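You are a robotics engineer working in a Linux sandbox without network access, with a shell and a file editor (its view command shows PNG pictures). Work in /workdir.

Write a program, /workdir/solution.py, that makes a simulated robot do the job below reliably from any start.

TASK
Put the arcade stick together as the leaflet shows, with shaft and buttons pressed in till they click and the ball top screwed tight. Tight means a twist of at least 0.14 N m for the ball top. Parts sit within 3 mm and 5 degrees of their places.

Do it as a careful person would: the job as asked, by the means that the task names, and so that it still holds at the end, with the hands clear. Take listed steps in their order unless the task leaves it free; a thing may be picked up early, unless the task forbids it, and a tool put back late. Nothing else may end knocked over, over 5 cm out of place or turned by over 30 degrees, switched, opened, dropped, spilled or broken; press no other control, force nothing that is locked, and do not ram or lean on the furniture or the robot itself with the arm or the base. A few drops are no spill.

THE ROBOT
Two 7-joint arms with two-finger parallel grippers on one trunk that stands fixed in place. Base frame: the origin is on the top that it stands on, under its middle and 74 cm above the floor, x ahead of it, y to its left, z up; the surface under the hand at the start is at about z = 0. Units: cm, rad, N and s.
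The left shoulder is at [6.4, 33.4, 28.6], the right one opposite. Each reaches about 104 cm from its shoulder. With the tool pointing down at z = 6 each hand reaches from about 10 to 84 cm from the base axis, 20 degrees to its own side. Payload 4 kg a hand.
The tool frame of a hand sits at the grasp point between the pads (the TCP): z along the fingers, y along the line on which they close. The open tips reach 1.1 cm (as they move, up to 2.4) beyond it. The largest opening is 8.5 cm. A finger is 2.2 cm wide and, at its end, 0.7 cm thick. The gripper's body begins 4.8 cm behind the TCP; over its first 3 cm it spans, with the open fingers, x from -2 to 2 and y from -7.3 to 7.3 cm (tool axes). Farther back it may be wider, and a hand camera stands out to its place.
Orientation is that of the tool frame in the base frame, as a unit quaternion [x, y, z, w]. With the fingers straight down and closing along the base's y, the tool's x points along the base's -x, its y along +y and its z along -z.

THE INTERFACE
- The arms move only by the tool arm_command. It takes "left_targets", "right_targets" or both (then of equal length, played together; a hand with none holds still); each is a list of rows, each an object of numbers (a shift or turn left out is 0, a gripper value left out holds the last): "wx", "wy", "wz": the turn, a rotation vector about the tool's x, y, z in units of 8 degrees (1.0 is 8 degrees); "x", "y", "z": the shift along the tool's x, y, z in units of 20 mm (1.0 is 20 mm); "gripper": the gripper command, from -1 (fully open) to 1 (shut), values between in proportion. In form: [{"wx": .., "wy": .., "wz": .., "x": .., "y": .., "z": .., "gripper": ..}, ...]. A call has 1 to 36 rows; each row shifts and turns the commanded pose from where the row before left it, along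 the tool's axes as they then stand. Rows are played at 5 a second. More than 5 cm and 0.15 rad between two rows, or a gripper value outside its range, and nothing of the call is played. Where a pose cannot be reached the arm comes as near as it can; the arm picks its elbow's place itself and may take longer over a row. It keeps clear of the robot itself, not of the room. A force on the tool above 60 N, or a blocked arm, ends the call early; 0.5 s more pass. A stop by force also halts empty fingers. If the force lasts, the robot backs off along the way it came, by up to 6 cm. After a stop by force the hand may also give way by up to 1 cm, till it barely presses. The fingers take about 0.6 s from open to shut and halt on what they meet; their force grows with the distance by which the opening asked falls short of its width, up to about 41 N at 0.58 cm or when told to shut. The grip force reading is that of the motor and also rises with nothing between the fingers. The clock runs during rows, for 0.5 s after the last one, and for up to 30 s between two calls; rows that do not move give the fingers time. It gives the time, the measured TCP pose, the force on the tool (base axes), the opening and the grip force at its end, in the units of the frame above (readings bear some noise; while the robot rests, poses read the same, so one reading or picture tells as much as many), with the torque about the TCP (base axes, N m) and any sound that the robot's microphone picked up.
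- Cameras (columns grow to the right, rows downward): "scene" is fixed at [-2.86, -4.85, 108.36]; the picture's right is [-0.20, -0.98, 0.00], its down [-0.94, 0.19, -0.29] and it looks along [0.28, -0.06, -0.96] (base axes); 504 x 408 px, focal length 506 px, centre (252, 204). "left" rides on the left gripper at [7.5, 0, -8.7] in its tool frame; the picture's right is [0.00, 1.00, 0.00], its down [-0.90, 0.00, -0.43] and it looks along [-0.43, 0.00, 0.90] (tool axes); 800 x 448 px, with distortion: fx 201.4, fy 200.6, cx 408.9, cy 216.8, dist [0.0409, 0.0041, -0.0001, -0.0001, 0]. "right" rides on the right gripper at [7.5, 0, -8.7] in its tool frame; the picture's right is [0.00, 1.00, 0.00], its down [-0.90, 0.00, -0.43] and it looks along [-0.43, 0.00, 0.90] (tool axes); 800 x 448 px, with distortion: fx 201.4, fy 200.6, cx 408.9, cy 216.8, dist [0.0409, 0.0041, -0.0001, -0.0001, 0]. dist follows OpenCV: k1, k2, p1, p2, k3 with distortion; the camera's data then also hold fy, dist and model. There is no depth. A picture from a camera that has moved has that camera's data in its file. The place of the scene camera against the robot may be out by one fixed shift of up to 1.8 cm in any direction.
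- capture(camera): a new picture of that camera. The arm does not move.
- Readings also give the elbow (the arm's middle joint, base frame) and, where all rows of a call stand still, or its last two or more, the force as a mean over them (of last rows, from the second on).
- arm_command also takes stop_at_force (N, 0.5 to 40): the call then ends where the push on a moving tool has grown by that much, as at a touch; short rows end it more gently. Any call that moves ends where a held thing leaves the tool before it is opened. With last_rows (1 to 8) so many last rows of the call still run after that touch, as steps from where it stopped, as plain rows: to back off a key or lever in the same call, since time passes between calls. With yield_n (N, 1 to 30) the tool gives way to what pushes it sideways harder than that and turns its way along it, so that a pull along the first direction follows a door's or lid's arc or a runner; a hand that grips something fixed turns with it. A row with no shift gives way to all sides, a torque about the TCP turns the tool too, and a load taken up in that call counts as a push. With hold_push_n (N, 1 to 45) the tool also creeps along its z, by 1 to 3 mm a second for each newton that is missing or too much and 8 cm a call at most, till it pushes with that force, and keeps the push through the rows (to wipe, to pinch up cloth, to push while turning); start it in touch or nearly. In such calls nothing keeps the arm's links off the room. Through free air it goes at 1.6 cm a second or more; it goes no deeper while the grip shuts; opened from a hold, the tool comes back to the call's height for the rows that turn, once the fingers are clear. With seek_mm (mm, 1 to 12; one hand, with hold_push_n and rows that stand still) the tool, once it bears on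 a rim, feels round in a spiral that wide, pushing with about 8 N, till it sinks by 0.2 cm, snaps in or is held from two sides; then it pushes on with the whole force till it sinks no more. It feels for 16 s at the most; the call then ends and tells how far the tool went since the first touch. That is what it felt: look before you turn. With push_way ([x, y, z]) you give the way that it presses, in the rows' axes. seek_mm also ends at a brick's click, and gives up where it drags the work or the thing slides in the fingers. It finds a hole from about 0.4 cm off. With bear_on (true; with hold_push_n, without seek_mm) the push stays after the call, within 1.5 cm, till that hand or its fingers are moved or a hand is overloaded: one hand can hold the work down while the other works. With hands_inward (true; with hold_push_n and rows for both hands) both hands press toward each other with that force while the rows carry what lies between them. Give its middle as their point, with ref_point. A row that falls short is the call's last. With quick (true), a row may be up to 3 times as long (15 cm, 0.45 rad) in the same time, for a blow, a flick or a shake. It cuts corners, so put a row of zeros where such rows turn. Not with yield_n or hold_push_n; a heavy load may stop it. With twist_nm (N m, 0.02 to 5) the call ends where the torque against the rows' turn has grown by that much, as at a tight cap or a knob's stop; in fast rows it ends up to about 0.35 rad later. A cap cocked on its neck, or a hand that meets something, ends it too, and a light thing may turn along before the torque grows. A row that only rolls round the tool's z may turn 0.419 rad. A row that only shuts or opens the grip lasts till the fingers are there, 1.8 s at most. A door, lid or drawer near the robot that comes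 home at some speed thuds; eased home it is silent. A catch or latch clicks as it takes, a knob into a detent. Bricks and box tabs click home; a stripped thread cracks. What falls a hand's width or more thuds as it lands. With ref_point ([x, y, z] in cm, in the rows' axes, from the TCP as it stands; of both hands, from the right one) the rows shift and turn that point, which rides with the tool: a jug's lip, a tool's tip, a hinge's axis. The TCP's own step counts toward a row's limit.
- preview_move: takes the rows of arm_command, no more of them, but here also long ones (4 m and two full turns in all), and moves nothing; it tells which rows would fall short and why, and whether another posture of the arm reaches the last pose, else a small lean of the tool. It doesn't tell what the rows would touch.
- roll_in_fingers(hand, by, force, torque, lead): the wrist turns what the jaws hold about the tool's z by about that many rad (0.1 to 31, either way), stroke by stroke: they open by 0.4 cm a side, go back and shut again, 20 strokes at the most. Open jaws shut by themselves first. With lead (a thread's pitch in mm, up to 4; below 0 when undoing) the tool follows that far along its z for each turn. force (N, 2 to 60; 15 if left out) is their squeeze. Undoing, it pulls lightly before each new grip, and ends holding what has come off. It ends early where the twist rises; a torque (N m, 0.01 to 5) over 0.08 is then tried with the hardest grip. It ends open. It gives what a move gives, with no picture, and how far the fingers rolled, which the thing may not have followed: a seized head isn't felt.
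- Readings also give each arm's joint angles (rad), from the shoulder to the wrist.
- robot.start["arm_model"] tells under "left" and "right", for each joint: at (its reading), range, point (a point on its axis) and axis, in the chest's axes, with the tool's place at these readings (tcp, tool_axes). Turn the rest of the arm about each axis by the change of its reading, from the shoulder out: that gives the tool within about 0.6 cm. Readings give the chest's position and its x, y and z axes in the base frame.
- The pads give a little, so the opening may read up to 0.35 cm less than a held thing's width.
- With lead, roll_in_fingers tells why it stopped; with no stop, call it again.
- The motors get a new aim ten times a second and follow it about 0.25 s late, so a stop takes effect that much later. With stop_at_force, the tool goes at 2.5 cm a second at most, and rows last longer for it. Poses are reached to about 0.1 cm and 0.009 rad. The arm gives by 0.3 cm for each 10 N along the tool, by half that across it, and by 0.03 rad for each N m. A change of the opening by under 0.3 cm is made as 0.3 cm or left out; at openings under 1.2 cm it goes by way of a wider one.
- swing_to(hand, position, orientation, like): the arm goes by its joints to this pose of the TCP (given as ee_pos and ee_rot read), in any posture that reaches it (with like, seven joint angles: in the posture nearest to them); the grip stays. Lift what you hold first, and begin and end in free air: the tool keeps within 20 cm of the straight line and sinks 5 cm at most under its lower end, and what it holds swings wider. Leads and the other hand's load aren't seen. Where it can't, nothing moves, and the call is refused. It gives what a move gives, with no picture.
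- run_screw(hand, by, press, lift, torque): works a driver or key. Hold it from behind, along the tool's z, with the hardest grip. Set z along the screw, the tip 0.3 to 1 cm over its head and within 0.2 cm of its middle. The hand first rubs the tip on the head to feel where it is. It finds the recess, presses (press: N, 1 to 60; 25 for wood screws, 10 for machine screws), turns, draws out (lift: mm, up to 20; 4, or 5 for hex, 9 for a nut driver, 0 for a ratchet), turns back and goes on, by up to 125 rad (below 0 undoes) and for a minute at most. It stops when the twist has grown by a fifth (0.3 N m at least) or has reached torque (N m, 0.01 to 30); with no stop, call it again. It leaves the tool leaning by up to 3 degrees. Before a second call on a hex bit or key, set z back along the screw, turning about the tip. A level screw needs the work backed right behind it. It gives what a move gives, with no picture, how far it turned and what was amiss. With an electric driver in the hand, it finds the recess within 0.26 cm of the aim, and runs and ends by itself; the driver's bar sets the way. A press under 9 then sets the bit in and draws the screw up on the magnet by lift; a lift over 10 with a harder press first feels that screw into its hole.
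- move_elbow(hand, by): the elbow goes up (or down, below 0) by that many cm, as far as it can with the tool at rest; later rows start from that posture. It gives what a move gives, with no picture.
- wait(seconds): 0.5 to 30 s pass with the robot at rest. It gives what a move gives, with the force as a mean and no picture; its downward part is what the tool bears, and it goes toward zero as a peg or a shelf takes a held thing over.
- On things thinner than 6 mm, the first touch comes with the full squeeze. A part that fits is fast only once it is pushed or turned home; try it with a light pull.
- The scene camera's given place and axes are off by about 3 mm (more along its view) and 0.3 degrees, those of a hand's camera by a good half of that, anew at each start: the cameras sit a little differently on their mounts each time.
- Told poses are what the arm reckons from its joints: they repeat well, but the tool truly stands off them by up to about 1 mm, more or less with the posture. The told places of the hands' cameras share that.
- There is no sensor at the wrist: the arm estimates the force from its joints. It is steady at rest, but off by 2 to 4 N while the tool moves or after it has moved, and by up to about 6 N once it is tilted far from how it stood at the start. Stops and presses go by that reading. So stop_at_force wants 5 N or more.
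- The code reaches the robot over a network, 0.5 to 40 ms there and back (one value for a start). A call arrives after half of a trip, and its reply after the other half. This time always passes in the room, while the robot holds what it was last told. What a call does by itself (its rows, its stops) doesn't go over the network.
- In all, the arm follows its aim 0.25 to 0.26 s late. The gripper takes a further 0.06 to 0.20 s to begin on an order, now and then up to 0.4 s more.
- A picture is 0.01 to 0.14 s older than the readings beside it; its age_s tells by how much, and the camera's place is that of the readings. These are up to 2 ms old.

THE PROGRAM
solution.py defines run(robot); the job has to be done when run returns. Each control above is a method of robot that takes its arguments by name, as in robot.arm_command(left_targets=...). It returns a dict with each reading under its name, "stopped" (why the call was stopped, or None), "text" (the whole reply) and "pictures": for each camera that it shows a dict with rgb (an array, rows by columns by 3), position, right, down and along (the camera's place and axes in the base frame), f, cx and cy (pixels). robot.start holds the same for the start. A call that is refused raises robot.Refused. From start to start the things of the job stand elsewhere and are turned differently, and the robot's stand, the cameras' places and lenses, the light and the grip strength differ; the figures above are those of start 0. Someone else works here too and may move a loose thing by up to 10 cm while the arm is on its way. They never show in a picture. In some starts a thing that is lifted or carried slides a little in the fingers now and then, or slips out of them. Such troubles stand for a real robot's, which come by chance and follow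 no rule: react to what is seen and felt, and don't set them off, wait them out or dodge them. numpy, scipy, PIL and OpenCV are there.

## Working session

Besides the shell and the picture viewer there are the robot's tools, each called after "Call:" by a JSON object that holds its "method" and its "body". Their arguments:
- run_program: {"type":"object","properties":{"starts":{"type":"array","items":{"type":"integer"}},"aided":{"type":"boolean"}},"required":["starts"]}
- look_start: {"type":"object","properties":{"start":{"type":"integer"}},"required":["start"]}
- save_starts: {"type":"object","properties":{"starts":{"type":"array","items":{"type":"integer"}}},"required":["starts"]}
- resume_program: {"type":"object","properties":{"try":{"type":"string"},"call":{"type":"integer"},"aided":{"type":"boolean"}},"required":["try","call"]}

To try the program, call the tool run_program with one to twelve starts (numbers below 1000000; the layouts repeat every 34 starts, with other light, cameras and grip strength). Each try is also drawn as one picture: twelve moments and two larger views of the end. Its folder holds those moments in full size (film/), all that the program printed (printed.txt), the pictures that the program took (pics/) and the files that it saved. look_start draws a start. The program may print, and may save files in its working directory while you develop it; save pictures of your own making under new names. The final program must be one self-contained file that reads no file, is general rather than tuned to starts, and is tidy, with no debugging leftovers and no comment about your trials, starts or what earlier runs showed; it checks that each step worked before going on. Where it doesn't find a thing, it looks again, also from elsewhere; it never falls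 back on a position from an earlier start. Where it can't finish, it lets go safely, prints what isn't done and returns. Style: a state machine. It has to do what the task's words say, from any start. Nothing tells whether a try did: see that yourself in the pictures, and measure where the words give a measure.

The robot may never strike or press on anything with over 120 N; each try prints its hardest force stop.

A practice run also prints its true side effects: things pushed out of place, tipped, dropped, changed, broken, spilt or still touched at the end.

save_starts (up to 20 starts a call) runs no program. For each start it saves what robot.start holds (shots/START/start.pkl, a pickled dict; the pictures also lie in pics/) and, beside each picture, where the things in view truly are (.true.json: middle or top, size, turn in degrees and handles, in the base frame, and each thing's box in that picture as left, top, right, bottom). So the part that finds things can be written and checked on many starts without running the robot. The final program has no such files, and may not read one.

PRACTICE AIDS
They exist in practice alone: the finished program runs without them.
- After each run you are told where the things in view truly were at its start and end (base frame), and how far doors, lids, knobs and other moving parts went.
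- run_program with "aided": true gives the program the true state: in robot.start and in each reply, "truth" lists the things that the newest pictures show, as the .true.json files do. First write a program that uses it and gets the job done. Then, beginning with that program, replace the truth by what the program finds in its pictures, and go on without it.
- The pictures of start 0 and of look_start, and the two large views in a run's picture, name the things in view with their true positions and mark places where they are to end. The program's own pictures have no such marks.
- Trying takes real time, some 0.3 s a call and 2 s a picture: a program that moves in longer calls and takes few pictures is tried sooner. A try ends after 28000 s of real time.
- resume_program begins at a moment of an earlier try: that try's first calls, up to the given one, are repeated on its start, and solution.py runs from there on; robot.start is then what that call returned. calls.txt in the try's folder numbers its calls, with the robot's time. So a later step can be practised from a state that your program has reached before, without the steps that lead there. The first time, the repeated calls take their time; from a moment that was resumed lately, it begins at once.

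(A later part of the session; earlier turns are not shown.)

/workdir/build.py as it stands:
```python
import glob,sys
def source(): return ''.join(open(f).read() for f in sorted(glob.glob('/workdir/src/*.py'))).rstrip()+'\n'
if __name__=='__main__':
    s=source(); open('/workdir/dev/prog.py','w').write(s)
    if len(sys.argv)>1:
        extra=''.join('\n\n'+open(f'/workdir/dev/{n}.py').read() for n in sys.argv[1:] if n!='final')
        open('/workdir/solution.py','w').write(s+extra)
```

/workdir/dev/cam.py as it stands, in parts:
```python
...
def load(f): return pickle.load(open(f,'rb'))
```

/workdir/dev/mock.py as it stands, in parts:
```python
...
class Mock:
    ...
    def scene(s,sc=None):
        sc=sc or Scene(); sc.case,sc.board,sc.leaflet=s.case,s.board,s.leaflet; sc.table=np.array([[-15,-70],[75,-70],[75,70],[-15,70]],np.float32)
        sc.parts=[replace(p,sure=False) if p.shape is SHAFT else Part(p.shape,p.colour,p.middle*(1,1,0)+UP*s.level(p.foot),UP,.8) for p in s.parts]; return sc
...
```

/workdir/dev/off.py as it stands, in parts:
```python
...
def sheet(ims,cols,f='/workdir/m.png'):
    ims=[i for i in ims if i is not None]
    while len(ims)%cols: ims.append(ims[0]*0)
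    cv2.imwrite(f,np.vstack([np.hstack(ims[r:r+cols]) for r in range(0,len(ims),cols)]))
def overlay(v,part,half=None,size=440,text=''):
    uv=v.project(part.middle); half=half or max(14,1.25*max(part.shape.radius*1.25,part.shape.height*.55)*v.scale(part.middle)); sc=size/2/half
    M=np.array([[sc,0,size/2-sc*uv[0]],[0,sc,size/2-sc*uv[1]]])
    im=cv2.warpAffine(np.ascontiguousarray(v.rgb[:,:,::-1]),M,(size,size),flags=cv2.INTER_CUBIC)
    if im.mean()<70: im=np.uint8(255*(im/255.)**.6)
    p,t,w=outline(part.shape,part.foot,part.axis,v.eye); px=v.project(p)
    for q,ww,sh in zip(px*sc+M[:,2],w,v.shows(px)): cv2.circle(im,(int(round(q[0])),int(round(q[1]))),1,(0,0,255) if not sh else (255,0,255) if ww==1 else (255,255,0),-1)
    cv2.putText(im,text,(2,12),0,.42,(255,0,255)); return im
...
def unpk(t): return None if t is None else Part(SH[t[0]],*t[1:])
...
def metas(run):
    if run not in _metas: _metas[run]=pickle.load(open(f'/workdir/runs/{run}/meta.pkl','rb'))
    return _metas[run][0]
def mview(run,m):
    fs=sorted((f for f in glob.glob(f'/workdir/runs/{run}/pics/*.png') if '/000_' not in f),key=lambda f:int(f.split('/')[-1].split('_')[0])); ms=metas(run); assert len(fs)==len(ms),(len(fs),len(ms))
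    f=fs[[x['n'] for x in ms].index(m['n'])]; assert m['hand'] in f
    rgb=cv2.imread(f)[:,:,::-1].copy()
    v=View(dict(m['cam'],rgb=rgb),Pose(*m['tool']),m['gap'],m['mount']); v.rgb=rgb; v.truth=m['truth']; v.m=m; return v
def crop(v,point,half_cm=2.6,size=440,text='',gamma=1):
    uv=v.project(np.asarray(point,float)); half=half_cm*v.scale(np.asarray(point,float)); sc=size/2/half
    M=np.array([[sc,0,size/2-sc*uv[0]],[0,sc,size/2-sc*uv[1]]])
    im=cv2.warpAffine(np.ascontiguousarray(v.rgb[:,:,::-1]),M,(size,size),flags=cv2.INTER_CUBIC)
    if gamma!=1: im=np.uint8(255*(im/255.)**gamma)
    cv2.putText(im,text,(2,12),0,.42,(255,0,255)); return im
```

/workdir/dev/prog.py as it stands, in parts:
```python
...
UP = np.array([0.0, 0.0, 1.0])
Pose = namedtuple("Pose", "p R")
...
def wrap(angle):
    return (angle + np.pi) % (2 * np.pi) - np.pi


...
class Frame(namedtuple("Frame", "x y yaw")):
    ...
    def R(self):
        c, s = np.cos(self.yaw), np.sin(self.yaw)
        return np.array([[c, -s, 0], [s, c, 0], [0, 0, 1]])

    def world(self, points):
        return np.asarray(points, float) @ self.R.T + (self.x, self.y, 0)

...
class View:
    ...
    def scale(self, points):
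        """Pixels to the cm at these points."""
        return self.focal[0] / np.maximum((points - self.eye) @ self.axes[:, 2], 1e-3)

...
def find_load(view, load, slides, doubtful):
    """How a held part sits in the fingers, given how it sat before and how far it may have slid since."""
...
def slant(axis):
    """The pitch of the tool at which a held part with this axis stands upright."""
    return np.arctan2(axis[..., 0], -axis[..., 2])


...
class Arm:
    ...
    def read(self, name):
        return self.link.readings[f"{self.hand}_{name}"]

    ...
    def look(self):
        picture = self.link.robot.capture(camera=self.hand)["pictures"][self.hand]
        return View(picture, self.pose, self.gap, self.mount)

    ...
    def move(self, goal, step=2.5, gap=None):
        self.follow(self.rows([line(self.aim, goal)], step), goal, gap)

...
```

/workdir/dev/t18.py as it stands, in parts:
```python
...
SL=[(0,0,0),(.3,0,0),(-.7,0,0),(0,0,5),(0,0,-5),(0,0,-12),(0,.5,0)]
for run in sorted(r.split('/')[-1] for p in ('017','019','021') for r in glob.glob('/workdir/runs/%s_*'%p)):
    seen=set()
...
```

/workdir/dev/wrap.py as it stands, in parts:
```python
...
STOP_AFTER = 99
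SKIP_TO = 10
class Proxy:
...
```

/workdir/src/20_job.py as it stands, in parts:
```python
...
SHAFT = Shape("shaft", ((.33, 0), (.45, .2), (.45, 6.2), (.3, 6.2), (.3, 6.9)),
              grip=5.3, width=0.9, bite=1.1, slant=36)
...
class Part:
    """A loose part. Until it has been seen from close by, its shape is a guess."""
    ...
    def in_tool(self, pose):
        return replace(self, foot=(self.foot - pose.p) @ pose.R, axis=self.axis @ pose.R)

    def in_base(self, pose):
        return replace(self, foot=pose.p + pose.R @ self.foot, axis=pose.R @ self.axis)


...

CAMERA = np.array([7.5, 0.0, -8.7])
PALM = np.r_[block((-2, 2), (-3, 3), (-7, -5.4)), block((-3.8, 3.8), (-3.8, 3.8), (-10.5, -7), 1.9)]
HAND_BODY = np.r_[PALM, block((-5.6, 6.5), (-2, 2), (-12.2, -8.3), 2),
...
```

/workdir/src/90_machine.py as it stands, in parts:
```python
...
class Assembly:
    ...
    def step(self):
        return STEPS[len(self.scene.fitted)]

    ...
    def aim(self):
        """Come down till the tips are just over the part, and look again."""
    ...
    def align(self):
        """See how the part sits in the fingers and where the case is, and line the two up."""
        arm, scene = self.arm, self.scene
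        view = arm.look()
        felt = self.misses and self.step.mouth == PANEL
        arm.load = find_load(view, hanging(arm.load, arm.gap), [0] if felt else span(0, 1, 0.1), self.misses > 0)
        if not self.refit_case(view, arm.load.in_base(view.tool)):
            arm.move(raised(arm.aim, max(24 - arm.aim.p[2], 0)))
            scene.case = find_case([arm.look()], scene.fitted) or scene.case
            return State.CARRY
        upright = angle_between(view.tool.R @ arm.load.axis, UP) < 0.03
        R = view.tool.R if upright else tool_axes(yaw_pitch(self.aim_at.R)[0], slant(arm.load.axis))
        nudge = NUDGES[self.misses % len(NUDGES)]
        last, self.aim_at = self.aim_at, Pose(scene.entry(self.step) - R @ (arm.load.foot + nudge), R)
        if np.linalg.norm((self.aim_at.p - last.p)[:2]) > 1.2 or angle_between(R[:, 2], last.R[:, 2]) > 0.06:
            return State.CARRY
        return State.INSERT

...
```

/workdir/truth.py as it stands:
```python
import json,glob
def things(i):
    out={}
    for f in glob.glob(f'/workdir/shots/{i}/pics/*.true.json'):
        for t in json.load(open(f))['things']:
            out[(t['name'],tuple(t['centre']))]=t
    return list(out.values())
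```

```bash
cd /workdir/dev; cat > t22.py <<'E'
from off import *
ims=[]
for run in sorted(r.split('/')[-1] for p in ('017','019','021') for r in glob.glob('/workdir/runs/%s_*'%p)):
    for m in metas(run):
        if m['state']=='ALIGN' and m['fitted']==10:
            v=mview(run,m); load=unpk(m['load'])
            t=[t for t in m['truth'] if 'lever' in t['name']][0]; tr=Part(SHAFT,None,np.array(t['centre'])-3.45*UP,UP)
            q=find_load(v,replace(load,foot=np.r_[load.foot[:2],tr.in_tool(v.tool).foot[2]]),[0],True)
            print(run,load.foot,tr.in_tool(v.tool).foot,q.foot,np.degrees(slant(load.axis)).round(),t['tilt'])
            if len(ims)<12:
                ims.append(crop(v,tr.middle,4.2,300,run[-8:])); ims.append(overlay(v,q.in_base(v.tool),half=4.2*v.scale(tr.middle),size=300))
            break
sheet(ims,4)
E
python t22.py
```

```text
017_start0 [ 0.04 -0.    6.59] [-0.08  0.04  6.53] [-0.12 -0.02  6.55] 0.0 0
017_start1 [-0.03 -0.    6.63] [-0.03  0.01  6.56] [ 1.01 -0.    6.5 ] 0.0 1
019_start11 [0.12 0.   6.69] [0.02 0.06 6.73] [-0.04 -0.03  6.75] -0.0 0
019_start13 [0.03 0.   6.62] [ 0.4  -0.02  6.59] [ 0.95 -0.03  6.59] -0.0 1
019_start2 [-0.06  0.    6.68] [-0.19  0.06  6.67] [1.2  0.04 6.56] -0.0 1
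019_start3 [ 0.   -0.    6.69] [ 0.87 -0.03  6.69] [ 0.72 -0.03  6.68] -0.0 0
019_start5 [-0.07 -0.    6.56] [-0.18  0.01  6.51] [1.06 0.02 6.42] -0.0 0
019_start6 [-0.01  0.    6.7 ] [-0.19  0.08  6.73] [ 1.   -0.02  6.64] 0.0 0
019_start8 [0.07 0.   6.57] [0.32 0.01 6.6 ] [1.08 0.01 6.56] 0.0 0
019_start9 [0.06 0.   6.69] [-0.07  0.03  6.63] [ 1.25 -0.    6.55] -0.0 0
021_start10 [-0.01  0.    6.63] [-0.13 -0.03  6.58] [ 1.04 -0.05  6.51] 0.0 0
021_start13 [-0.04  0.    6.6 ] [-0.13  0.05  6.62] [-0.26  0.06  6.63] -0.0 0
021_start17 [-0.   -0.    6.69] [0.22 0.01 8.68] [ 0.17 -0.12  8.69] 0.0 0
021_start2 [-0.01  0.    6.55] [-0.21  0.04  6.5 ] [-0.19 -0.02  6.53] -0.0 0
021_start23 [0.01 0.   6.62] [-0.1  -0.05  7.5 ] [ 0.49 -0.03  7.49] -0.0 0
021_start3 [-0.03 -0.    6.64] [0.79 0.   6.65] [ 0.66 -0.01  6.66] -0.0 0
```

View /workdir/m.png

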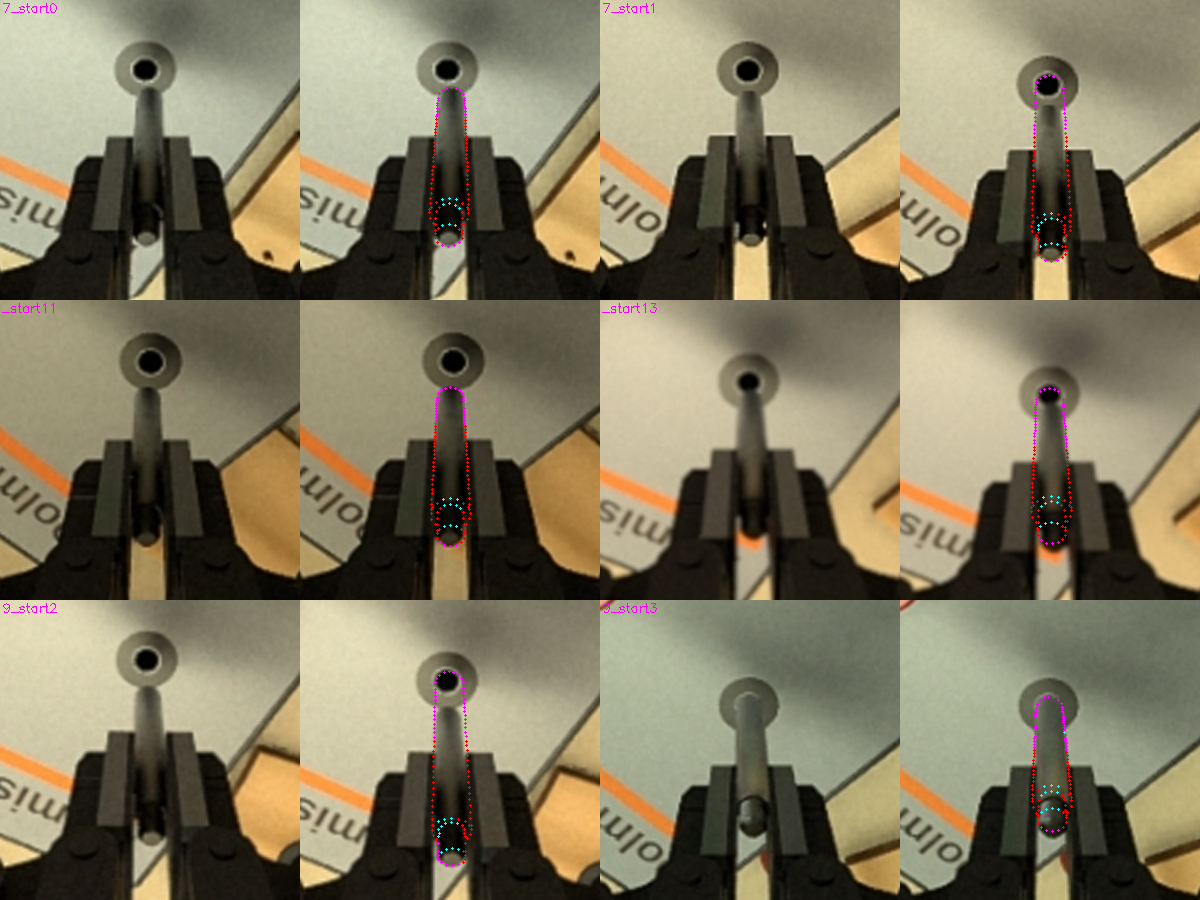

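```bash
cd /workdir; cat src/60_scene.py src/70_plan.py
```

```text
# ----------------------------------------------------------------- the scene


class Scene:
    """What is known of the things on the table."""

    def __init__(self):
        self.case = self.leaflet = self.board = None
        self.table = None       # corners of the table top
        self.parts = []         # the loose parts
        self.fitted = []        # the steps that are done
        self.ball_axis = UP     # where its hole can't be seen, the ball stands on it; None once it has rolled

    def leaflet_solid(self):
        return self.leaflet.world(np.r_[leaflet_face(*grid(span(-21.3, 21.3, 3), span(0, 30.8, 3)).T),
                                        block((-21.3, 21.3), (0, 19.8), (0, 0), 3)])

    def blinds(self):
        """The large things that hide the table."""
        bases = [np.concatenate([circle(ARM_BASE_RADIUS, 16) + (*base, z) for z in span(0, 42, 3)])
                 for base in ARM_BASES]
        case = self.case.world(block((-15, 15), (-10, 10), (0, PANEL), 3))
        return [case, self.leaflet_solid(), MAST_FOOT, MAST_BRACKET, MAST_POLE, *bases]

    def inside_table(self, point):
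        return cv2.pointPolygonTest(self.table, (float(point[0]), float(point[1])), True)

    def levels(self, point):
        """The heights of what a part at this point may rest on."""
        if np.all(np.abs(self.case.local(point)[:2]) < (15, 10)):
            return [PANEL]
        if self.board is None:
            return [0.0]
        beyond = np.max(np.abs(self.board.local(point)[:2]) - BOARD[:2])
        return [BOARD[2]] if beyond < -1.2 else [0.0] if beyond > 1.2 else [0.0, BOARD[2]]

    def is_holder(self, point):
        return self.board is not None and np.hypot(*(self.board.local(point)[:2] - HOLDER[:2])) < 1.6

    def entry(self, step):
        """Where the hand leads the foot of a step's part."""
        return self.case.world((*step.place, step.entry))

    def seated(self, step):
        """A step's part as it belongs."""
        return Part(step.shape, step.colour, self.case.world((*step.place, step.foot)), UP)

    def free_spots(self, heights):
        """Places on the bare table where a part can be set down, the roomiest kind that there is."""
        spots = np.array([spot for spot in grid(span(10, 60, 2.5), span(-60, 60, 2.5), [0])
                          if self.inside_table(spot) > 12 and self.leaflet.local(spot)[1] < -5])
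        for radius in (6, 4.5, 3):
            disc = np.concatenate([circle(r, 16) for r in span(0, radius, 1.5)]) + 0.1 * UP
            free = heights.room(spots[:, None] + disc, 1.0) > 0
            if free.sum() >= 12:
                break
        return spots[free]

    def survey(self, views):
        """Find everything anew in pictures from high up, given as a list for each camera."""
        every = [view for some in views for view in some]
        self.case = find_case(every, self.fitted) or self.case
        if self.case is not None and self.leaflet is None:
            self.leaflet = find_leaflet(every, self.case)
        if self.leaflet is None:
            return None
        clears = [[view.clear & ~view.mask(self.blinds(), 2) for view in some] for some in views]
        tints_of = [table_tint(some, clear, self.case) for some, clear in zip(views, clears)]
        clears, grounds = sum(clears, []), [tint for some, tint in zip(views, tints_of) for _ in some]
        self.table = find_table(every, clears, grounds, self.case)
        board, shafts = find_board(every, clears, self.table), []
        if board is not None:
            self.board, shaft = shaft_in_holder(every, board)
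            shafts = [shaft] * (not any(step.shape is SHAFT for step in self.fitted))
        parts = merge_parts([part for seen in zip(every, clears, grounds) for part in parts_in_view(*seen, self)])
        self.parts = [part for part in parts if part.score > 0.4] + shafts
        return tints_of

    def footprints(self, without):
        """Everything on the table as (points of its footprint, its top)."""
        yield self.case.world(block((-15, 15), (-10, 10), (0, 0), 30)), PANEL
        for depth in span(0, LEAFLET_TOP * np.tan(LEAFLET_LEAN), 0.4):
            yield (self.leaflet.world(block((-21.4, 21.4), (depth - 0.2, 20), (0, 0), 50)),
                   (depth + 0.4) / np.tan(LEAFLET_LEAN))
        if self.board is not None:
            yield self.board.world(block((-BOARD[0], BOARD[0]), (-BOARD[1], BOARD[1]), (0, 0), 30)), BOARD[2]
            for x, y, radius, top in (HOLDER, *PEGS):
                yield self.board.world(circle(radius, 12) + (x, y, 0)), top
        fitted = [self.seated(step) for step in self.fitted if step not in without]
        for part in fitted + [part for part in self.parts if part not in without]:
            rings = part.rings()
            for low, high in zip(rings, rings[1:]):
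                yield np.r_[low, high], max(low[:, 2].max(), high[:, 2].max())


class Heights:
    """How high things stand at each place of the table, widened by a margin."""
    PER_CM = 5

    def __init__(self, scene, idle, without=(), shunned=()):
        self.shunned = shunned      # poses on the way to which the hand has been blocked
        self.robot = np.zeros((PLAN_SIZE[::-1] * self.PER_CM).astype(int), np.uint8)
        self.maps = {0: self.robot + int(FURNITURE * self.PER_CM)}
        if scene.table is None:
            self.maps[0][:] = (LEAFLET_TOP + 0.5) * self.PER_CM
        else:
            top = np.concatenate([scene.table + step[:2] for step in circle(3, 8)])
            self.draw(self.maps[0], [(top, 0), *scene.footprints(without)])
        self.draw(self.robot, [(MAST_FOOT, 4.6), (MAST_BRACKET, 11.2), (MAST_POLE, 51),
                               (carried(HAND_BODY, idle), 51)]
                  + [(circle(ARM_BASE_RADIUS, 24) + (*base, 0), 51) for base in ARM_BASES])
        self.robot = self.widen(self.robot, 0.4)
        # Anyone may move the case, so paths stay above it wherever it is.
        self.loose = max([PANEL] + [step.foot + step.shape.height for step in scene.fitted if step not in without])

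    def cells(self, points):
        return np.rint((points[..., :2] - PLAN_ORIGIN) * self.PER_CM).astype(np.int32)

    def draw(self, layer, footprints):
        for points, top in sorted(footprints, key=lambda item: item[1]):
            cv2.fillConvexPoly(layer, cv2.convexHull(self.cells(points)), int(round(top * self.PER_CM)))

    def widen(self, layer, margin):
        size = 2 * round(margin * self.PER_CM) + 1
        return cv2.dilate(layer, cv2.getStructuringElement(cv2.MORPH_ELLIPSE, (size, size)))

    def room(self, points, margin):
        """The least height of the points, along their last axis, over what is under them."""
        if margin not in self.maps:
            self.maps[margin] = np.maximum(self.widen(self.maps[0], margin), self.robot)
        cells = np.clip(self.cells(points), 0, np.array(self.robot.shape[::-1]) - 1)
        tops = self.maps[margin][cells[..., 1], cells[..., 0]]
        return (points[..., 2] - np.where(tops == 255, 999, tops / self.PER_CM)).min(-1)


def table_tint(views, clears, case):
    """The tint of the table in one camera's pictures, taken round the case."""
    ring = case.world(block((-36, 36), (-20, 14), (0, 0), 1))
    samples = [tints(view.sample(view.image, view.project(ring)[None])[0])[view.shows(view.project(ring), clear)]
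               for view, clear in zip(views, clears)]
    return np.median(np.concatenate(samples), 0)


def find_table(views, clears, grounds, case):
    """The corners of the plain, table-coloured rectangle round the case."""
    points = plan_points(2, 0)
    votes = np.zeros(points.shape[:2])
    for view, clear, ground in zip(views, clears, grounds):
        pixels = view.project(points)
        tint = tints(view.sample(view.image, pixels)) - ground
        plain = (np.abs(tint[..., 0]) < 0.07) & (np.abs(tint[..., 1]) < 0.1) & (np.abs(tint[..., 2]) < 0.55)
        votes += view.shows(pixels, clear) * unit(view.eye - points)[..., 2] ** 3 * np.where(plain, 1, -1.5)
    plain = cv2.morphologyEx(np.uint8(votes > 0.05), cv2.MORPH_OPEN, np.ones((7, 7), np.uint8))
    plain |= np.all(np.abs(case.local(points)[..., :2]) < (21, 16), -1) & (votes >= 0)
    labels = cv2.connectedComponents(plain, connectivity=4)[1]
    x, y = np.rint((np.array(case[:2]) - PLAN_ORIGIN) * 2).astype(int)
    return cv2.boxPoints(cv2.minAreaRect(points[labels == labels[y, x]][:, :2].astype(np.float32)))


def parts_in_view(view, clear, ground, scene, known=()):
    """The parts, beyond some known ones, that one picture shows on the table; their shapes are first guesses."""
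    spots = [spot for spot in find_spots(view, clear, ground)
             if scene.inside_table(spot.middle) > 1.5 and not scene.is_holder(spot.middle)]
    parts = []
    for spot in spots:
        if any(np.linalg.norm((part.middle - spot.middle)[:2]) < 2.6 for part in known):
            continue
        others = [other for other in spots if other is not spot
                  and np.linalg.norm(other.middle - spot.middle) < 3.3]
        if spot.colour in ("black", "white") and any(
                other.colour not in ("black", "white") or (other.colour, other.area) > (spot.colour, spot.area)
                and other.area > 0.6 * spot.area for other in others):
            continue    # the shadow of another part, or a glint on it
        part = identify([view], spot.middle, spot.colour, scene.levels(spot.middle), thorough=False)
        if part.score > 0.3 and spot.area > (1.2 if spot.colour in ("black", "white") else 3):
            part.score *= spot.weight
            parts.append(part)
    return parts


def merge_parts(sightings):
    """Join the sightings of each part from several pictures; the scores add up."""
    groups = []
    for part in sorted(sightings, key=lambda part: -part.score):
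        for group in groups:
            if group[0].colour == part.colour and np.linalg.norm((group[0].middle - part.middle)[:2]) < 2.4:
                group.append(part)
                break
        else:
            groups.append([part])
    parts = []
    for group in groups:
        shape = max(SHAPES_OF_COLOUR[group[0].colour], key=lambda s: sum(p.score for p in group if p.shape is s))
        best = next(part for part in group if part.shape is shape)
        parts.append(Part(shape, best.colour, best.foot, best.axis, sum(part.score for part in group)))
    return parts


def shaft_in_holder(views, board):
    """Seek the shaft at both ends of the board: gives the board the right way round, and the shaft."""
    finds = []
    for frame in (board, Frame(board.x, board.y, board.yaw + np.pi)):
        foot = frame.world((*HOLDER[:2], BOARD[2]))
        middle = foot + SHAFT.height / 2 * UP
        seen = [search(view, middle, None, IN_HOLDER, [UP], BOARD[2], 0.8)[0] for view in views
                if view.shows(view.project(np.array([foot, middle]))).all() and unit(view.eye - foot)[2] > 0.6]
        finds.append((np.mean([find.score for find in seen] or [0]), frame, foot))
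    score, frame, foot = max(finds, key=lambda find: find[0])
    return frame, Part(SHAFT, None, foot, UP, score)


# -------------------------------------------------- planning grips and paths

UPPER_ARM, FOREARM, WRIST_TO_TCP = 42.08, 31.43, 31.0
SHOULDERS = {"left": np.array([*ARM_BASES[0], 28.6]), "right": np.array([*ARM_BASES[1], 28.6])}
YAWS = np.radians(np.arange(0, 360, 15))
PITCHES = np.radians(np.arange(-50, 61, 5))
LOOK_HEIGHT = 10.0      # of the first look at a part, over the pose that grips it

Grip = namedtuple("Grip", "cost hand pose opening part")
Placing = namedtuple("Placing", "cost pose")


def strain(hand, pose, most_twist=2.7):
    """How near poses bring an arm to the ends of its joints; beyond 1 they are out of reach."""
    wrist = pose.p - WRIST_TO_TCP * pose.R[..., 2] - SHOULDERS[hand]
    distance, outward = np.linalg.norm(wrist, axis=-1), unit(wrist * (1, 1, 0))
    at_wrist = (distance ** 2 + FOREARM ** 2 - UPPER_ARM ** 2) / (2 * distance * FOREARM)
    slope = (np.arcsin(wrist[..., 2] / distance) - np.arccos(np.clip(at_wrist, -1, 1)))[..., None]
    forearm = outward * np.cos(slope) + UP * np.sin(slope)
    hinge = unit(np.cross(forearm, pose.R[..., 2]))
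    elbow = wrist - FOREARM * forearm
    links = SHOULDERS[hand] + np.array([0.7 * elbow] + [elbow + t * (wrist - elbow) for t in span(0, 1, 0.2)])
    from_mast = np.hypot(links[..., 0] - MAST_AXIS[0] - MAST_AXIS[1] * links[..., 2], links[..., 1]).min(0)
    from_other = np.linalg.norm((pose.p - SHOULDERS[hand] * (1, -1, 1))[..., :2], axis=-1)
    return np.max([np.abs(distance - 48.5) / 23, 9.5 / from_mast, 13.5 / from_other,
                   -np.sign(SHOULDERS[hand][1]) * pose.p[..., 1] / 29,
                   np.abs(np.arctan2(outward[..., 1], outward[..., 0])) / 2.6,
                   np.abs(angle_between(forearm, pose.R[..., 2]) - 1.08) / 0.86,
                   angle_between(hinge, np.cross(UP, outward)) / 1.3,
                   angle_between(hinge, -pose.R[..., 1]) / most_twist], 0)


def hand_points(*gaps):
    """The pads and the rest of the hand at some openings."""
    pads, links = zip(*map(finger_blocks, gaps))
    return np.concatenate(sum(pads, [])), np.concatenate(sum(links, [HAND_BODY]))


def pose_costs(hand, poses, gaps, heights, most_twist=2.7):
    """How awkward and how cramped each of a row of poses is; infinite where it won't do."""
    worst = np.maximum(strain(hand, poses, most_twist), strain(hand, raised(poses, LOOK_HEIGHT), most_twist))
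    costs = np.where(worst < 1, 1.2 * worst ** 4, np.inf)
    pads, rest = hand_points(*gaps)
    for points, margin, room, cost in ((pads, 0.2, 0.15, np.inf), (rest, 0.8, 0.4, np.inf), (pads, 0.6, 0.15, 2.0),
                                       (pads, 1.2, 0.15, 0.6), (rest, 2.0, 0.8, 1.0)):
        left = np.flatnonzero(np.isfinite(costs))
        costs[left[heights.room(carried(points, Pose(poses.p[left], poses.R[left])), margin) < room]] += cost
    for pose in heights.shunned:
        alike = np.einsum("nij,ij->n", poses.R, pose.R) > 1 + 2 * np.cos(0.5)
        costs += (np.linalg.norm((poses.p - pose.p)[:, :2], axis=1) < 8) * (2 + 30 * alike)
    return costs


def slant(axis):
    """The pitch of the tool at which a held part with this axis stands upright."""
    return np.arctan2(axis[..., 0], -axis[..., 2])


def askew(axis):
    """How far from upright a held part with this axis stays when the hand tilts as far as it can."""
    return angle_between(tool_axes(0, np.clip(slant(axis), PITCHES[0], PITCHES[-1])) @ axis, UP)


def grips(hand, part, heights):
    """All the ways in which a hand can take a part, closing level and across its axis."""
    shape, lean = part.shape, angle_between(part.axis, UP)
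    heading, level = np.arctan2(part.axis[1], part.axis[0]), min(lean, np.pi - lean) < 0.05
    turns = [grid(YAWS, PITCHES)] * bool(level or shape is BALL)
    turns += [grid([heading], np.r_[PITCHES, lean]), grid([heading + np.pi], np.r_[PITCHES, -lean])] * (not level)
    yaws, pitches = np.concatenate(turns).T
    R, tip, found = tool_axes(yaws, pitches), tip_reach(shape.width), []
    for aside, bite, extra in ((0, shape.bite, 0), (0, 0.3, 1.0), (0.75, 0.3, 1.5), (0.88, 0.17, 3.5)):
        touch = np.c_[-aside * np.sign(pitches), 0 * pitches, tip - bite + 0 * pitches]
        poses = Pose(part.pivot - np.einsum("nij,nj->ni", R, touch), R)
        tips = (carried(hand_points(shape.width)[0], poses) - part.foot) @ part.axis
        unfit = (tips.min(1) < shape.floor) | (np.abs(pitches) < 0.15 * aside) | (np.abs(pitches) > 1.1)
        for slack, tight in ((2.2, 0), (1.2, 1.2), (0.7, 3)):
            costs = pose_costs(hand, poses, (shape.width, shape.width + slack), heights)
            costs += np.where(unfit, np.inf, extra + tight + 3 * np.abs(pitches) + (np.abs(pitches) > 0.05))
            found += [Grip(costs[k], hand, Pose(poses.p[k], R[k]), shape.width + slack, part)
                      for k in np.flatnonzero(np.isfinite(costs))]
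    return found


def release_gap(shape):
    return shape.width + 0.9


def placing(hand, load, feet, pitch, heights, now=None, most_twist=2.7, next_pitch=None):
    """The best pose of this pitch that brings the foot of a held part to one of some places.

    With a next pitch, it prefers places where the part can be taken anew at that one.
    """
    yaws = np.tile(YAWS if now is None else np.r_[YAWS, yaw_pitch(now.R)[0]], len(feet))
    R, gaps = tool_axes(yaws, pitch), (load.shape.width, release_gap(load.shape))
    poses = Pose(np.repeat(feet, len(yaws) // len(feet), 0) - R @ load.foot, R)
    costs = pose_costs(hand, poses, gaps, heights, most_twist)
    if now is not None:
        costs += effort(hand, now, poses)
    if next_pitch is not None and np.isfinite(costs).any():
        next_R = tool_axes(yaws, next_pitch)
        next_poses = Pose(poses.p + (R - next_R) @ load.pivot + UP, next_R)
        costs += np.minimum(pose_costs(hand, next_poses, gaps, heights), 5)
    best = np.argmin(costs)
    return Placing(costs[best], Pose(poses.p[best], R[best]))


def polar(hand, pose):
    """A pose as the wrist's distance and bearing from the shoulder, the height, the twist and the pitch."""
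    wrist = pose.p - WRIST_TO_TCP * pose.R[..., 2] - SHOULDERS[hand]
    yaw, pitch = yaw_pitch(pose.R)
    bearing = np.arctan2(wrist[..., 1], wrist[..., 0])
    return np.stack([np.hypot(wrist[..., 0], wrist[..., 1]), bearing, pose.p[..., 2],
                     wrap(yaw - bearing - np.pi), pitch], -1)


def effort(hand, start, goals):
    """A cost for the way from one pose to others, with a little extra for any turn at all."""
    change = np.abs(polar(hand, goals) - polar(hand, start))
    return change @ (0.01, 0.4, 0, 0.3, 0.3) + 0.3 * (change[..., 3:].sum(-1) > 0.12)


def line(start, goal):
    """A straight leg of a path, as a function from shares of the way to poses."""
    twist = Rotation.from_matrix(start.R.T @ goal.R).as_rotvec()
    return lambda t: Pose(start.p + t[:, None] * (goal.p - start.p), start.R @ turn(t[:, None] * twist))


def sweep(hand, start, goal, level=0.0, bulge=0.0):
    """A leg that takes the wrist round the shoulder, no lower than a level, and spares the last joint's stop."""
    a, b = polar(hand, start), polar(hand, goal)

    def leg(t):
        radius, bearing, z, twist, pitch = (a + t[:, None] * (b - a)).T
        R, z = tool_axes(twist + bearing + np.pi, pitch), np.maximum(z, level)
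        rise = z + WRIST_TO_TCP * np.cos(pitch) - SHOULDERS[hand][2]
        radius = np.maximum(radius + bulge * np.sin(np.pi * t), np.sqrt(np.maximum(25 ** 2 - rise ** 2, 0)))
        wrist = SHOULDERS[hand] + np.c_[radius * np.cos(bearing), radius * np.sin(bearing), rise]
        return Pose(wrist + WRIST_TO_TCP * R[..., 2], R)
    return leg


def route(hand, start, goal, body, heights):
    """Legs that go up, across and down, keeping a body of points clear; None where there is no way."""
    t, ways = span(0, 1, 1 / 80), []
    for margin, bulge in grid((1.6, 0.8, 0), (0, 5, -5, 10, -10, 16)):
        if ways and bulge == 0:
            break
        poses = sweep(hand, start, goal, 0, bulge)(t)
        points = carried(body, poses)
        room = np.minimum(heights.room(points, margin), points[..., 2].min(1) - heights.loose)
        level = np.max(poses.p[:, 2] + 1.6 - room)
        across = sweep(hand, start, goal, level, bulge)
        poses = across(t)
        if level < 42:
            ways.append((max(strain(hand, poses).max(), 1.05), across, poses))
            if ways[-1][0] == 1.05:
                break
    if not ways:
        return None
    _, across, poses = min(ways, key=lambda way: way[0])
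    return [line(start, Pose(poses.p[0], poses.R[0])), across, line(Pose(poses.p[-1], poses.R[-1]), goal)]


def paced(leg, step):
    """The poses of a leg, one to a row and at most a step apart; it begins and ends gently."""
    t = span(0, 1, 1 / 80)
    poses = leg(t)
    turns = Rotation.from_matrix(np.swapaxes(poses.R[:-1], 1, 2) @ poses.R[1:]).magnitude()
    rows = np.r_[0, np.cumsum(np.maximum(np.linalg.norm(np.diff(poses.p, axis=0), axis=1) / step, turns / 0.13))]
    if rows[-1] < 0.1:
        return [Pose(poses.p[-1], poses.R[-1])] * bool(rows[-1] > 1e-3)
    paces = np.r_[0.45, np.ones(int(np.ceil(max(rows[-1] - 0.9, 0)))), 0.45]
    return [Pose(*pose) for pose in zip(*leg(np.interp(np.cumsum(paces) / paces.sum() * rows[-1], rows, t)))]
```

```bash
cd /workdir; cat src/80_arm.py
```

```text
# ------------------------------------------------------------ driving an arm

ROW_KEYS = ("x", "y", "z", "wx", "wy", "wz")
GIVE = 0.06     # how far an arm gives for each newton
HOME_JOINTS = [-0.2, 0.3, 0.0, 1.45, 0.0, 1.45, 1.8]
HOME_HEIGHT = 34.0


class Dropped(Exception):
    """The held part has left the fingers."""


class Blocked(Exception):
    """A move has met something, or falls short."""


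class Stuck(Exception):
    """The job can't be taken any further."""


def rows_through(poses):
    """The rows that lead from the first of some poses through the others."""
    changes = [np.r_[(b.p - a.p) @ a.R / 2, Rotation.from_matrix(a.R.T @ b.R).as_rotvec() / np.radians(8)]
               for a, b in zip(poses, poses[1:])]
    return [dict(zip(ROW_KEYS, change.tolist())) for change in changes or [np.zeros(6)]]


class Link:
    """The robot, with its newest readings and the clicks it has heard."""

    def __init__(self, robot):
        self.robot, self.readings, self.clicks = robot, robot.start, 0

    def call(self, control, **arguments):
        self.readings = getattr(self.robot, control)(**arguments)
        self.clicks += any(sound in str(self.readings.get("heard")) for sound in ("snap", "click"))
        return self.readings

    def play(self, rows, **options):
        """Play rows, given for each hand that is to move. Tells whether they ran to their end."""
        count = max(map(len, rows.values()))
        rows = {hand: some + [{"x": 0.0}] * (count - len(some)) for hand, some in rows.items()}
        for first in range(0, count, 36):
            targets = {f"{hand}_targets": some[first:first + 36] for hand, some in rows.items()}
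            if self.call("arm_command", **targets, **options)["stopped"]:
                return False
        return True


class Arm:
    """One arm with its gripper and its camera."""

    def __init__(self, link, hand):
        self.link, self.hand = link, hand
        self.side = 1 if hand == "left" else -1
        self.home = Pose(np.array([47.0, 42.0 * self.side, HOME_HEIGHT]), tool_axes(self.side * np.pi / 2))
        self.aim = self.pose        # the commanded pose, from which rows are reckoned
        self.goal = self.aim        # where it last set out for
        self.shunned = []           # goals that it didn't get to, within the present step
        self.mount = np.zeros(6)    # how the camera sits off its told place
        self.calibrated = False
        self.ground = None          # the table's tint in this camera
        self.load = None            # the held part, in the tool frame

    def read(self, name):
        return self.link.readings[f"{self.hand}_{name}"]

    @property
    def pose(self):
        return Pose(np.array(self.read("ee_pos"), float), Rotation.from_quat(self.read("ee_rot")).as_matrix())

    @property
    def gap(self):
        return max(float(self.read("finger_gap")), 0.0)

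    def swivelled(self, most):
        return abs(self.read("joint angles")[2]) > most

    def look(self):
        picture = self.link.robot.capture(camera=self.hand)["pictures"][self.hand]
        return View(picture, self.pose, self.gap, self.mount)

    def rows(self, legs, step):
        """The rows that lead along some legs. The aim moves on to their end."""
        poses = [self.aim] + [pose for leg in legs for pose in paced(leg, step)]
        self.aim = poses[-1]
        return rows_through(poses)

    def in_reach(self, legs):
        """Ask the robot whether the arm would get to the end of some legs, clear of the robot itself."""
        poses = [self.aim] + [pose for leg in legs for pose in paced(leg, 4.5)]
        rows = rows_through([poses[k] for k in np.unique(np.linspace(0, len(poses) - 1, 37).round().astype(int))])
        reply = self.link.robot.preview_move(**{f"{self.hand}_targets": rows})
        which, _, why = reply.get(f"{self.hand} hand would fall short", "").partition("(")
        return "would meet" not in why and str(len(rows)) not in re.findall(r"\d+", which)

    def reckon(self):
        """Believe the readings where they differ from the aim by more than the arm's own scatter."""
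        pose = self.pose
        self.aim = Pose(np.where(np.abs(pose.p - self.aim.p) > 0.13, pose.p, self.aim.p),
                        pose.R if turn_between(pose, self.aim) > 0.011 else self.aim.R)

    def play(self, rows, gap=None, **options):
        """Play rows, opening or shutting to a gap on the way. Tells whether they ran to their end."""
        if gap is not None:
            rows[min(2, len(rows) - 1)]["gripper"] = float(np.clip(1 - gap / 4.25, -1, 1))
        ended = self.link.play({self.hand: rows}, **options)
        self.reckon()
        if self.load is not None and (self.gap < 0.45 * self.load.shape.width
                                      or "left the tool" in str(self.link.readings["stopped"])):
            raise Dropped
        return ended

    def follow(self, rows, goal, gap=None):
        """Play rows through free air."""
        self.goal = goal
        if (not self.play(rows, gap) or np.linalg.norm(self.pose.p - goal.p) > 1.5
                or np.linalg.norm(self.read("contact_force")) > 16):
            raise Blocked

    def move(self, goal, step=2.5, gap=None):
        self.follow(self.rows([line(self.aim, goal)], step), goal, gap)

    def travel(self, goal, heights, gap=None, then=None):
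        """Go to a pose over everything on the table, if it and the pose that is to follow are in reach."""
        self.goal = goal
        body = [*hand_points(self.gap, self.gap if gap is None else gap), *(self.load.rings() if self.load else ())]
        legs = route(self.hand, self.aim, goal, np.concatenate(body), heights)
        if legs is None or not self.in_reach(legs + [line(goal, then or goal)]):
            raise Blocked
        self.follow(self.rows(legs[:-1], 4.5) + self.rows(legs[-1:], 3.0), goal, gap)
        if self.load is None and self.swivelled(0.7):
            self.link.call("move_elbow", hand=self.hand, by=15)
            self.reckon()

    def settle(self, goal, tolerance):
        """Nudge the aim till the readings lie within a tolerance of a pose, sideways."""
        for _ in range(3):
            error = (goal.p - self.pose.p) * (1, 1, 0)
            if np.abs(error).max() < tolerance:
                break
            self.aim = Pose(goal.p - 0.8 * error + (self.aim.p - goal.p) * UP, self.aim.R)
            self.move(Pose(self.aim.p + 0.8 * error, self.aim.R), 0.5)

    def feel_to(self, z, force, step=0.5):
        """Go straight down or up to a height, but stop at a touch. Tells whether it got there untouched."""
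        return self.play(self.rows([line(self.aim, raised(self.aim, z - self.aim.p[2]))], step), stop_at_force=force)

    def push(self, force, roll=0.0, **options):
        """Press straight down with a force, maybe rolling the tool. The aim stays as much deeper as the arm gives."""
        way = (-UP @ self.aim.R).tolist()
        rows = self.rows([], 1) * 3 + self.rows([line(self.aim, Pose(self.aim.p, self.aim.R @ turn((0, 0, roll))))], 1)
        self.play(rows, hold_push_n=force, push_way=way, **options)
        self.aim = raised(self.aim, -GIVE * max(self.read("contact_force")[2], 0))

    def set_gap(self, gap):
        self.play(self.rows([], 1), gap)

    def swing_home(self):
        """Rise over everything and go to the resting pose by the joints, which also untangles the elbow."""
        if self.aim.p[2] < HOME_HEIGHT - 1:
            self.play(self.rows([line(self.aim, raised(self.aim, HOME_HEIGHT - self.aim.p[2]))], 3.0))
        try:
            self.link.call("swing_to", hand=self.hand, position=self.home.p.tolist(),
                           orientation=Rotation.from_matrix(self.home.R).as_quat().tolist(), like=HOME_JOINTS)
        except self.link.robot.Refused:
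            return
        self.aim = self.home
        self.reckon()
```

```bash
cd /workdir; python - <<'E'
import re
p='src/90_machine.py'; s=open(p).read()
s=s.replace('''        arm, scene = self.arm, self.scene
        view = arm.look()
        felt =''','''        arm, scene = self.arm, self.scene
        if self.step.shape is SHAFT:    # its tip shows better against the plain panel than against the socket
            aside = arm.aim.R[:, 1] * np.copysign(2, arm.aim.R[:, 1] @ (scene.case.world((0, 0, 0)) - arm.aim.p))
            arm.move(Pose(arm.aim.p + aside, arm.aim.R))
        view = arm.look()
        felt =''')
open(p,'w').write(s)
p='src/20_job.py'; s=open(p).read()
s=s.replace("CAMERA = np.array([7.5, 0.0, -8.7])\n","")
open(p,'w').write(s)
p='dev/wrap.py'; s=open(p).read()
s=s.replace("SKIP_TO = 10","SKIP_TO = 0")
open(p,'w').write(s)
E
grep -n CAMERA src/*.py; python build.py wrap; cd dev; python mock.py 0 0 4 13 17 23 2>&1 | tail -20
```

```text
0 OK  14 t365 strain 0.97 cpu 21 [] 0sur 3set 
4 OK  14 t399 strain 0.99 cpu 20 [] 0sur 4set 9set 
13 OK  14 t393 strain 0.95 cpu 21 [] 0sur 13set 13set 
17 OK  14 t456 strain 1.00 cpu 21 [] 0sur 0set 4set 6set 8set 12set 
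23 OK  14 t412 strain 1.00 cpu 20 [] 0sur 2set 11set 
```

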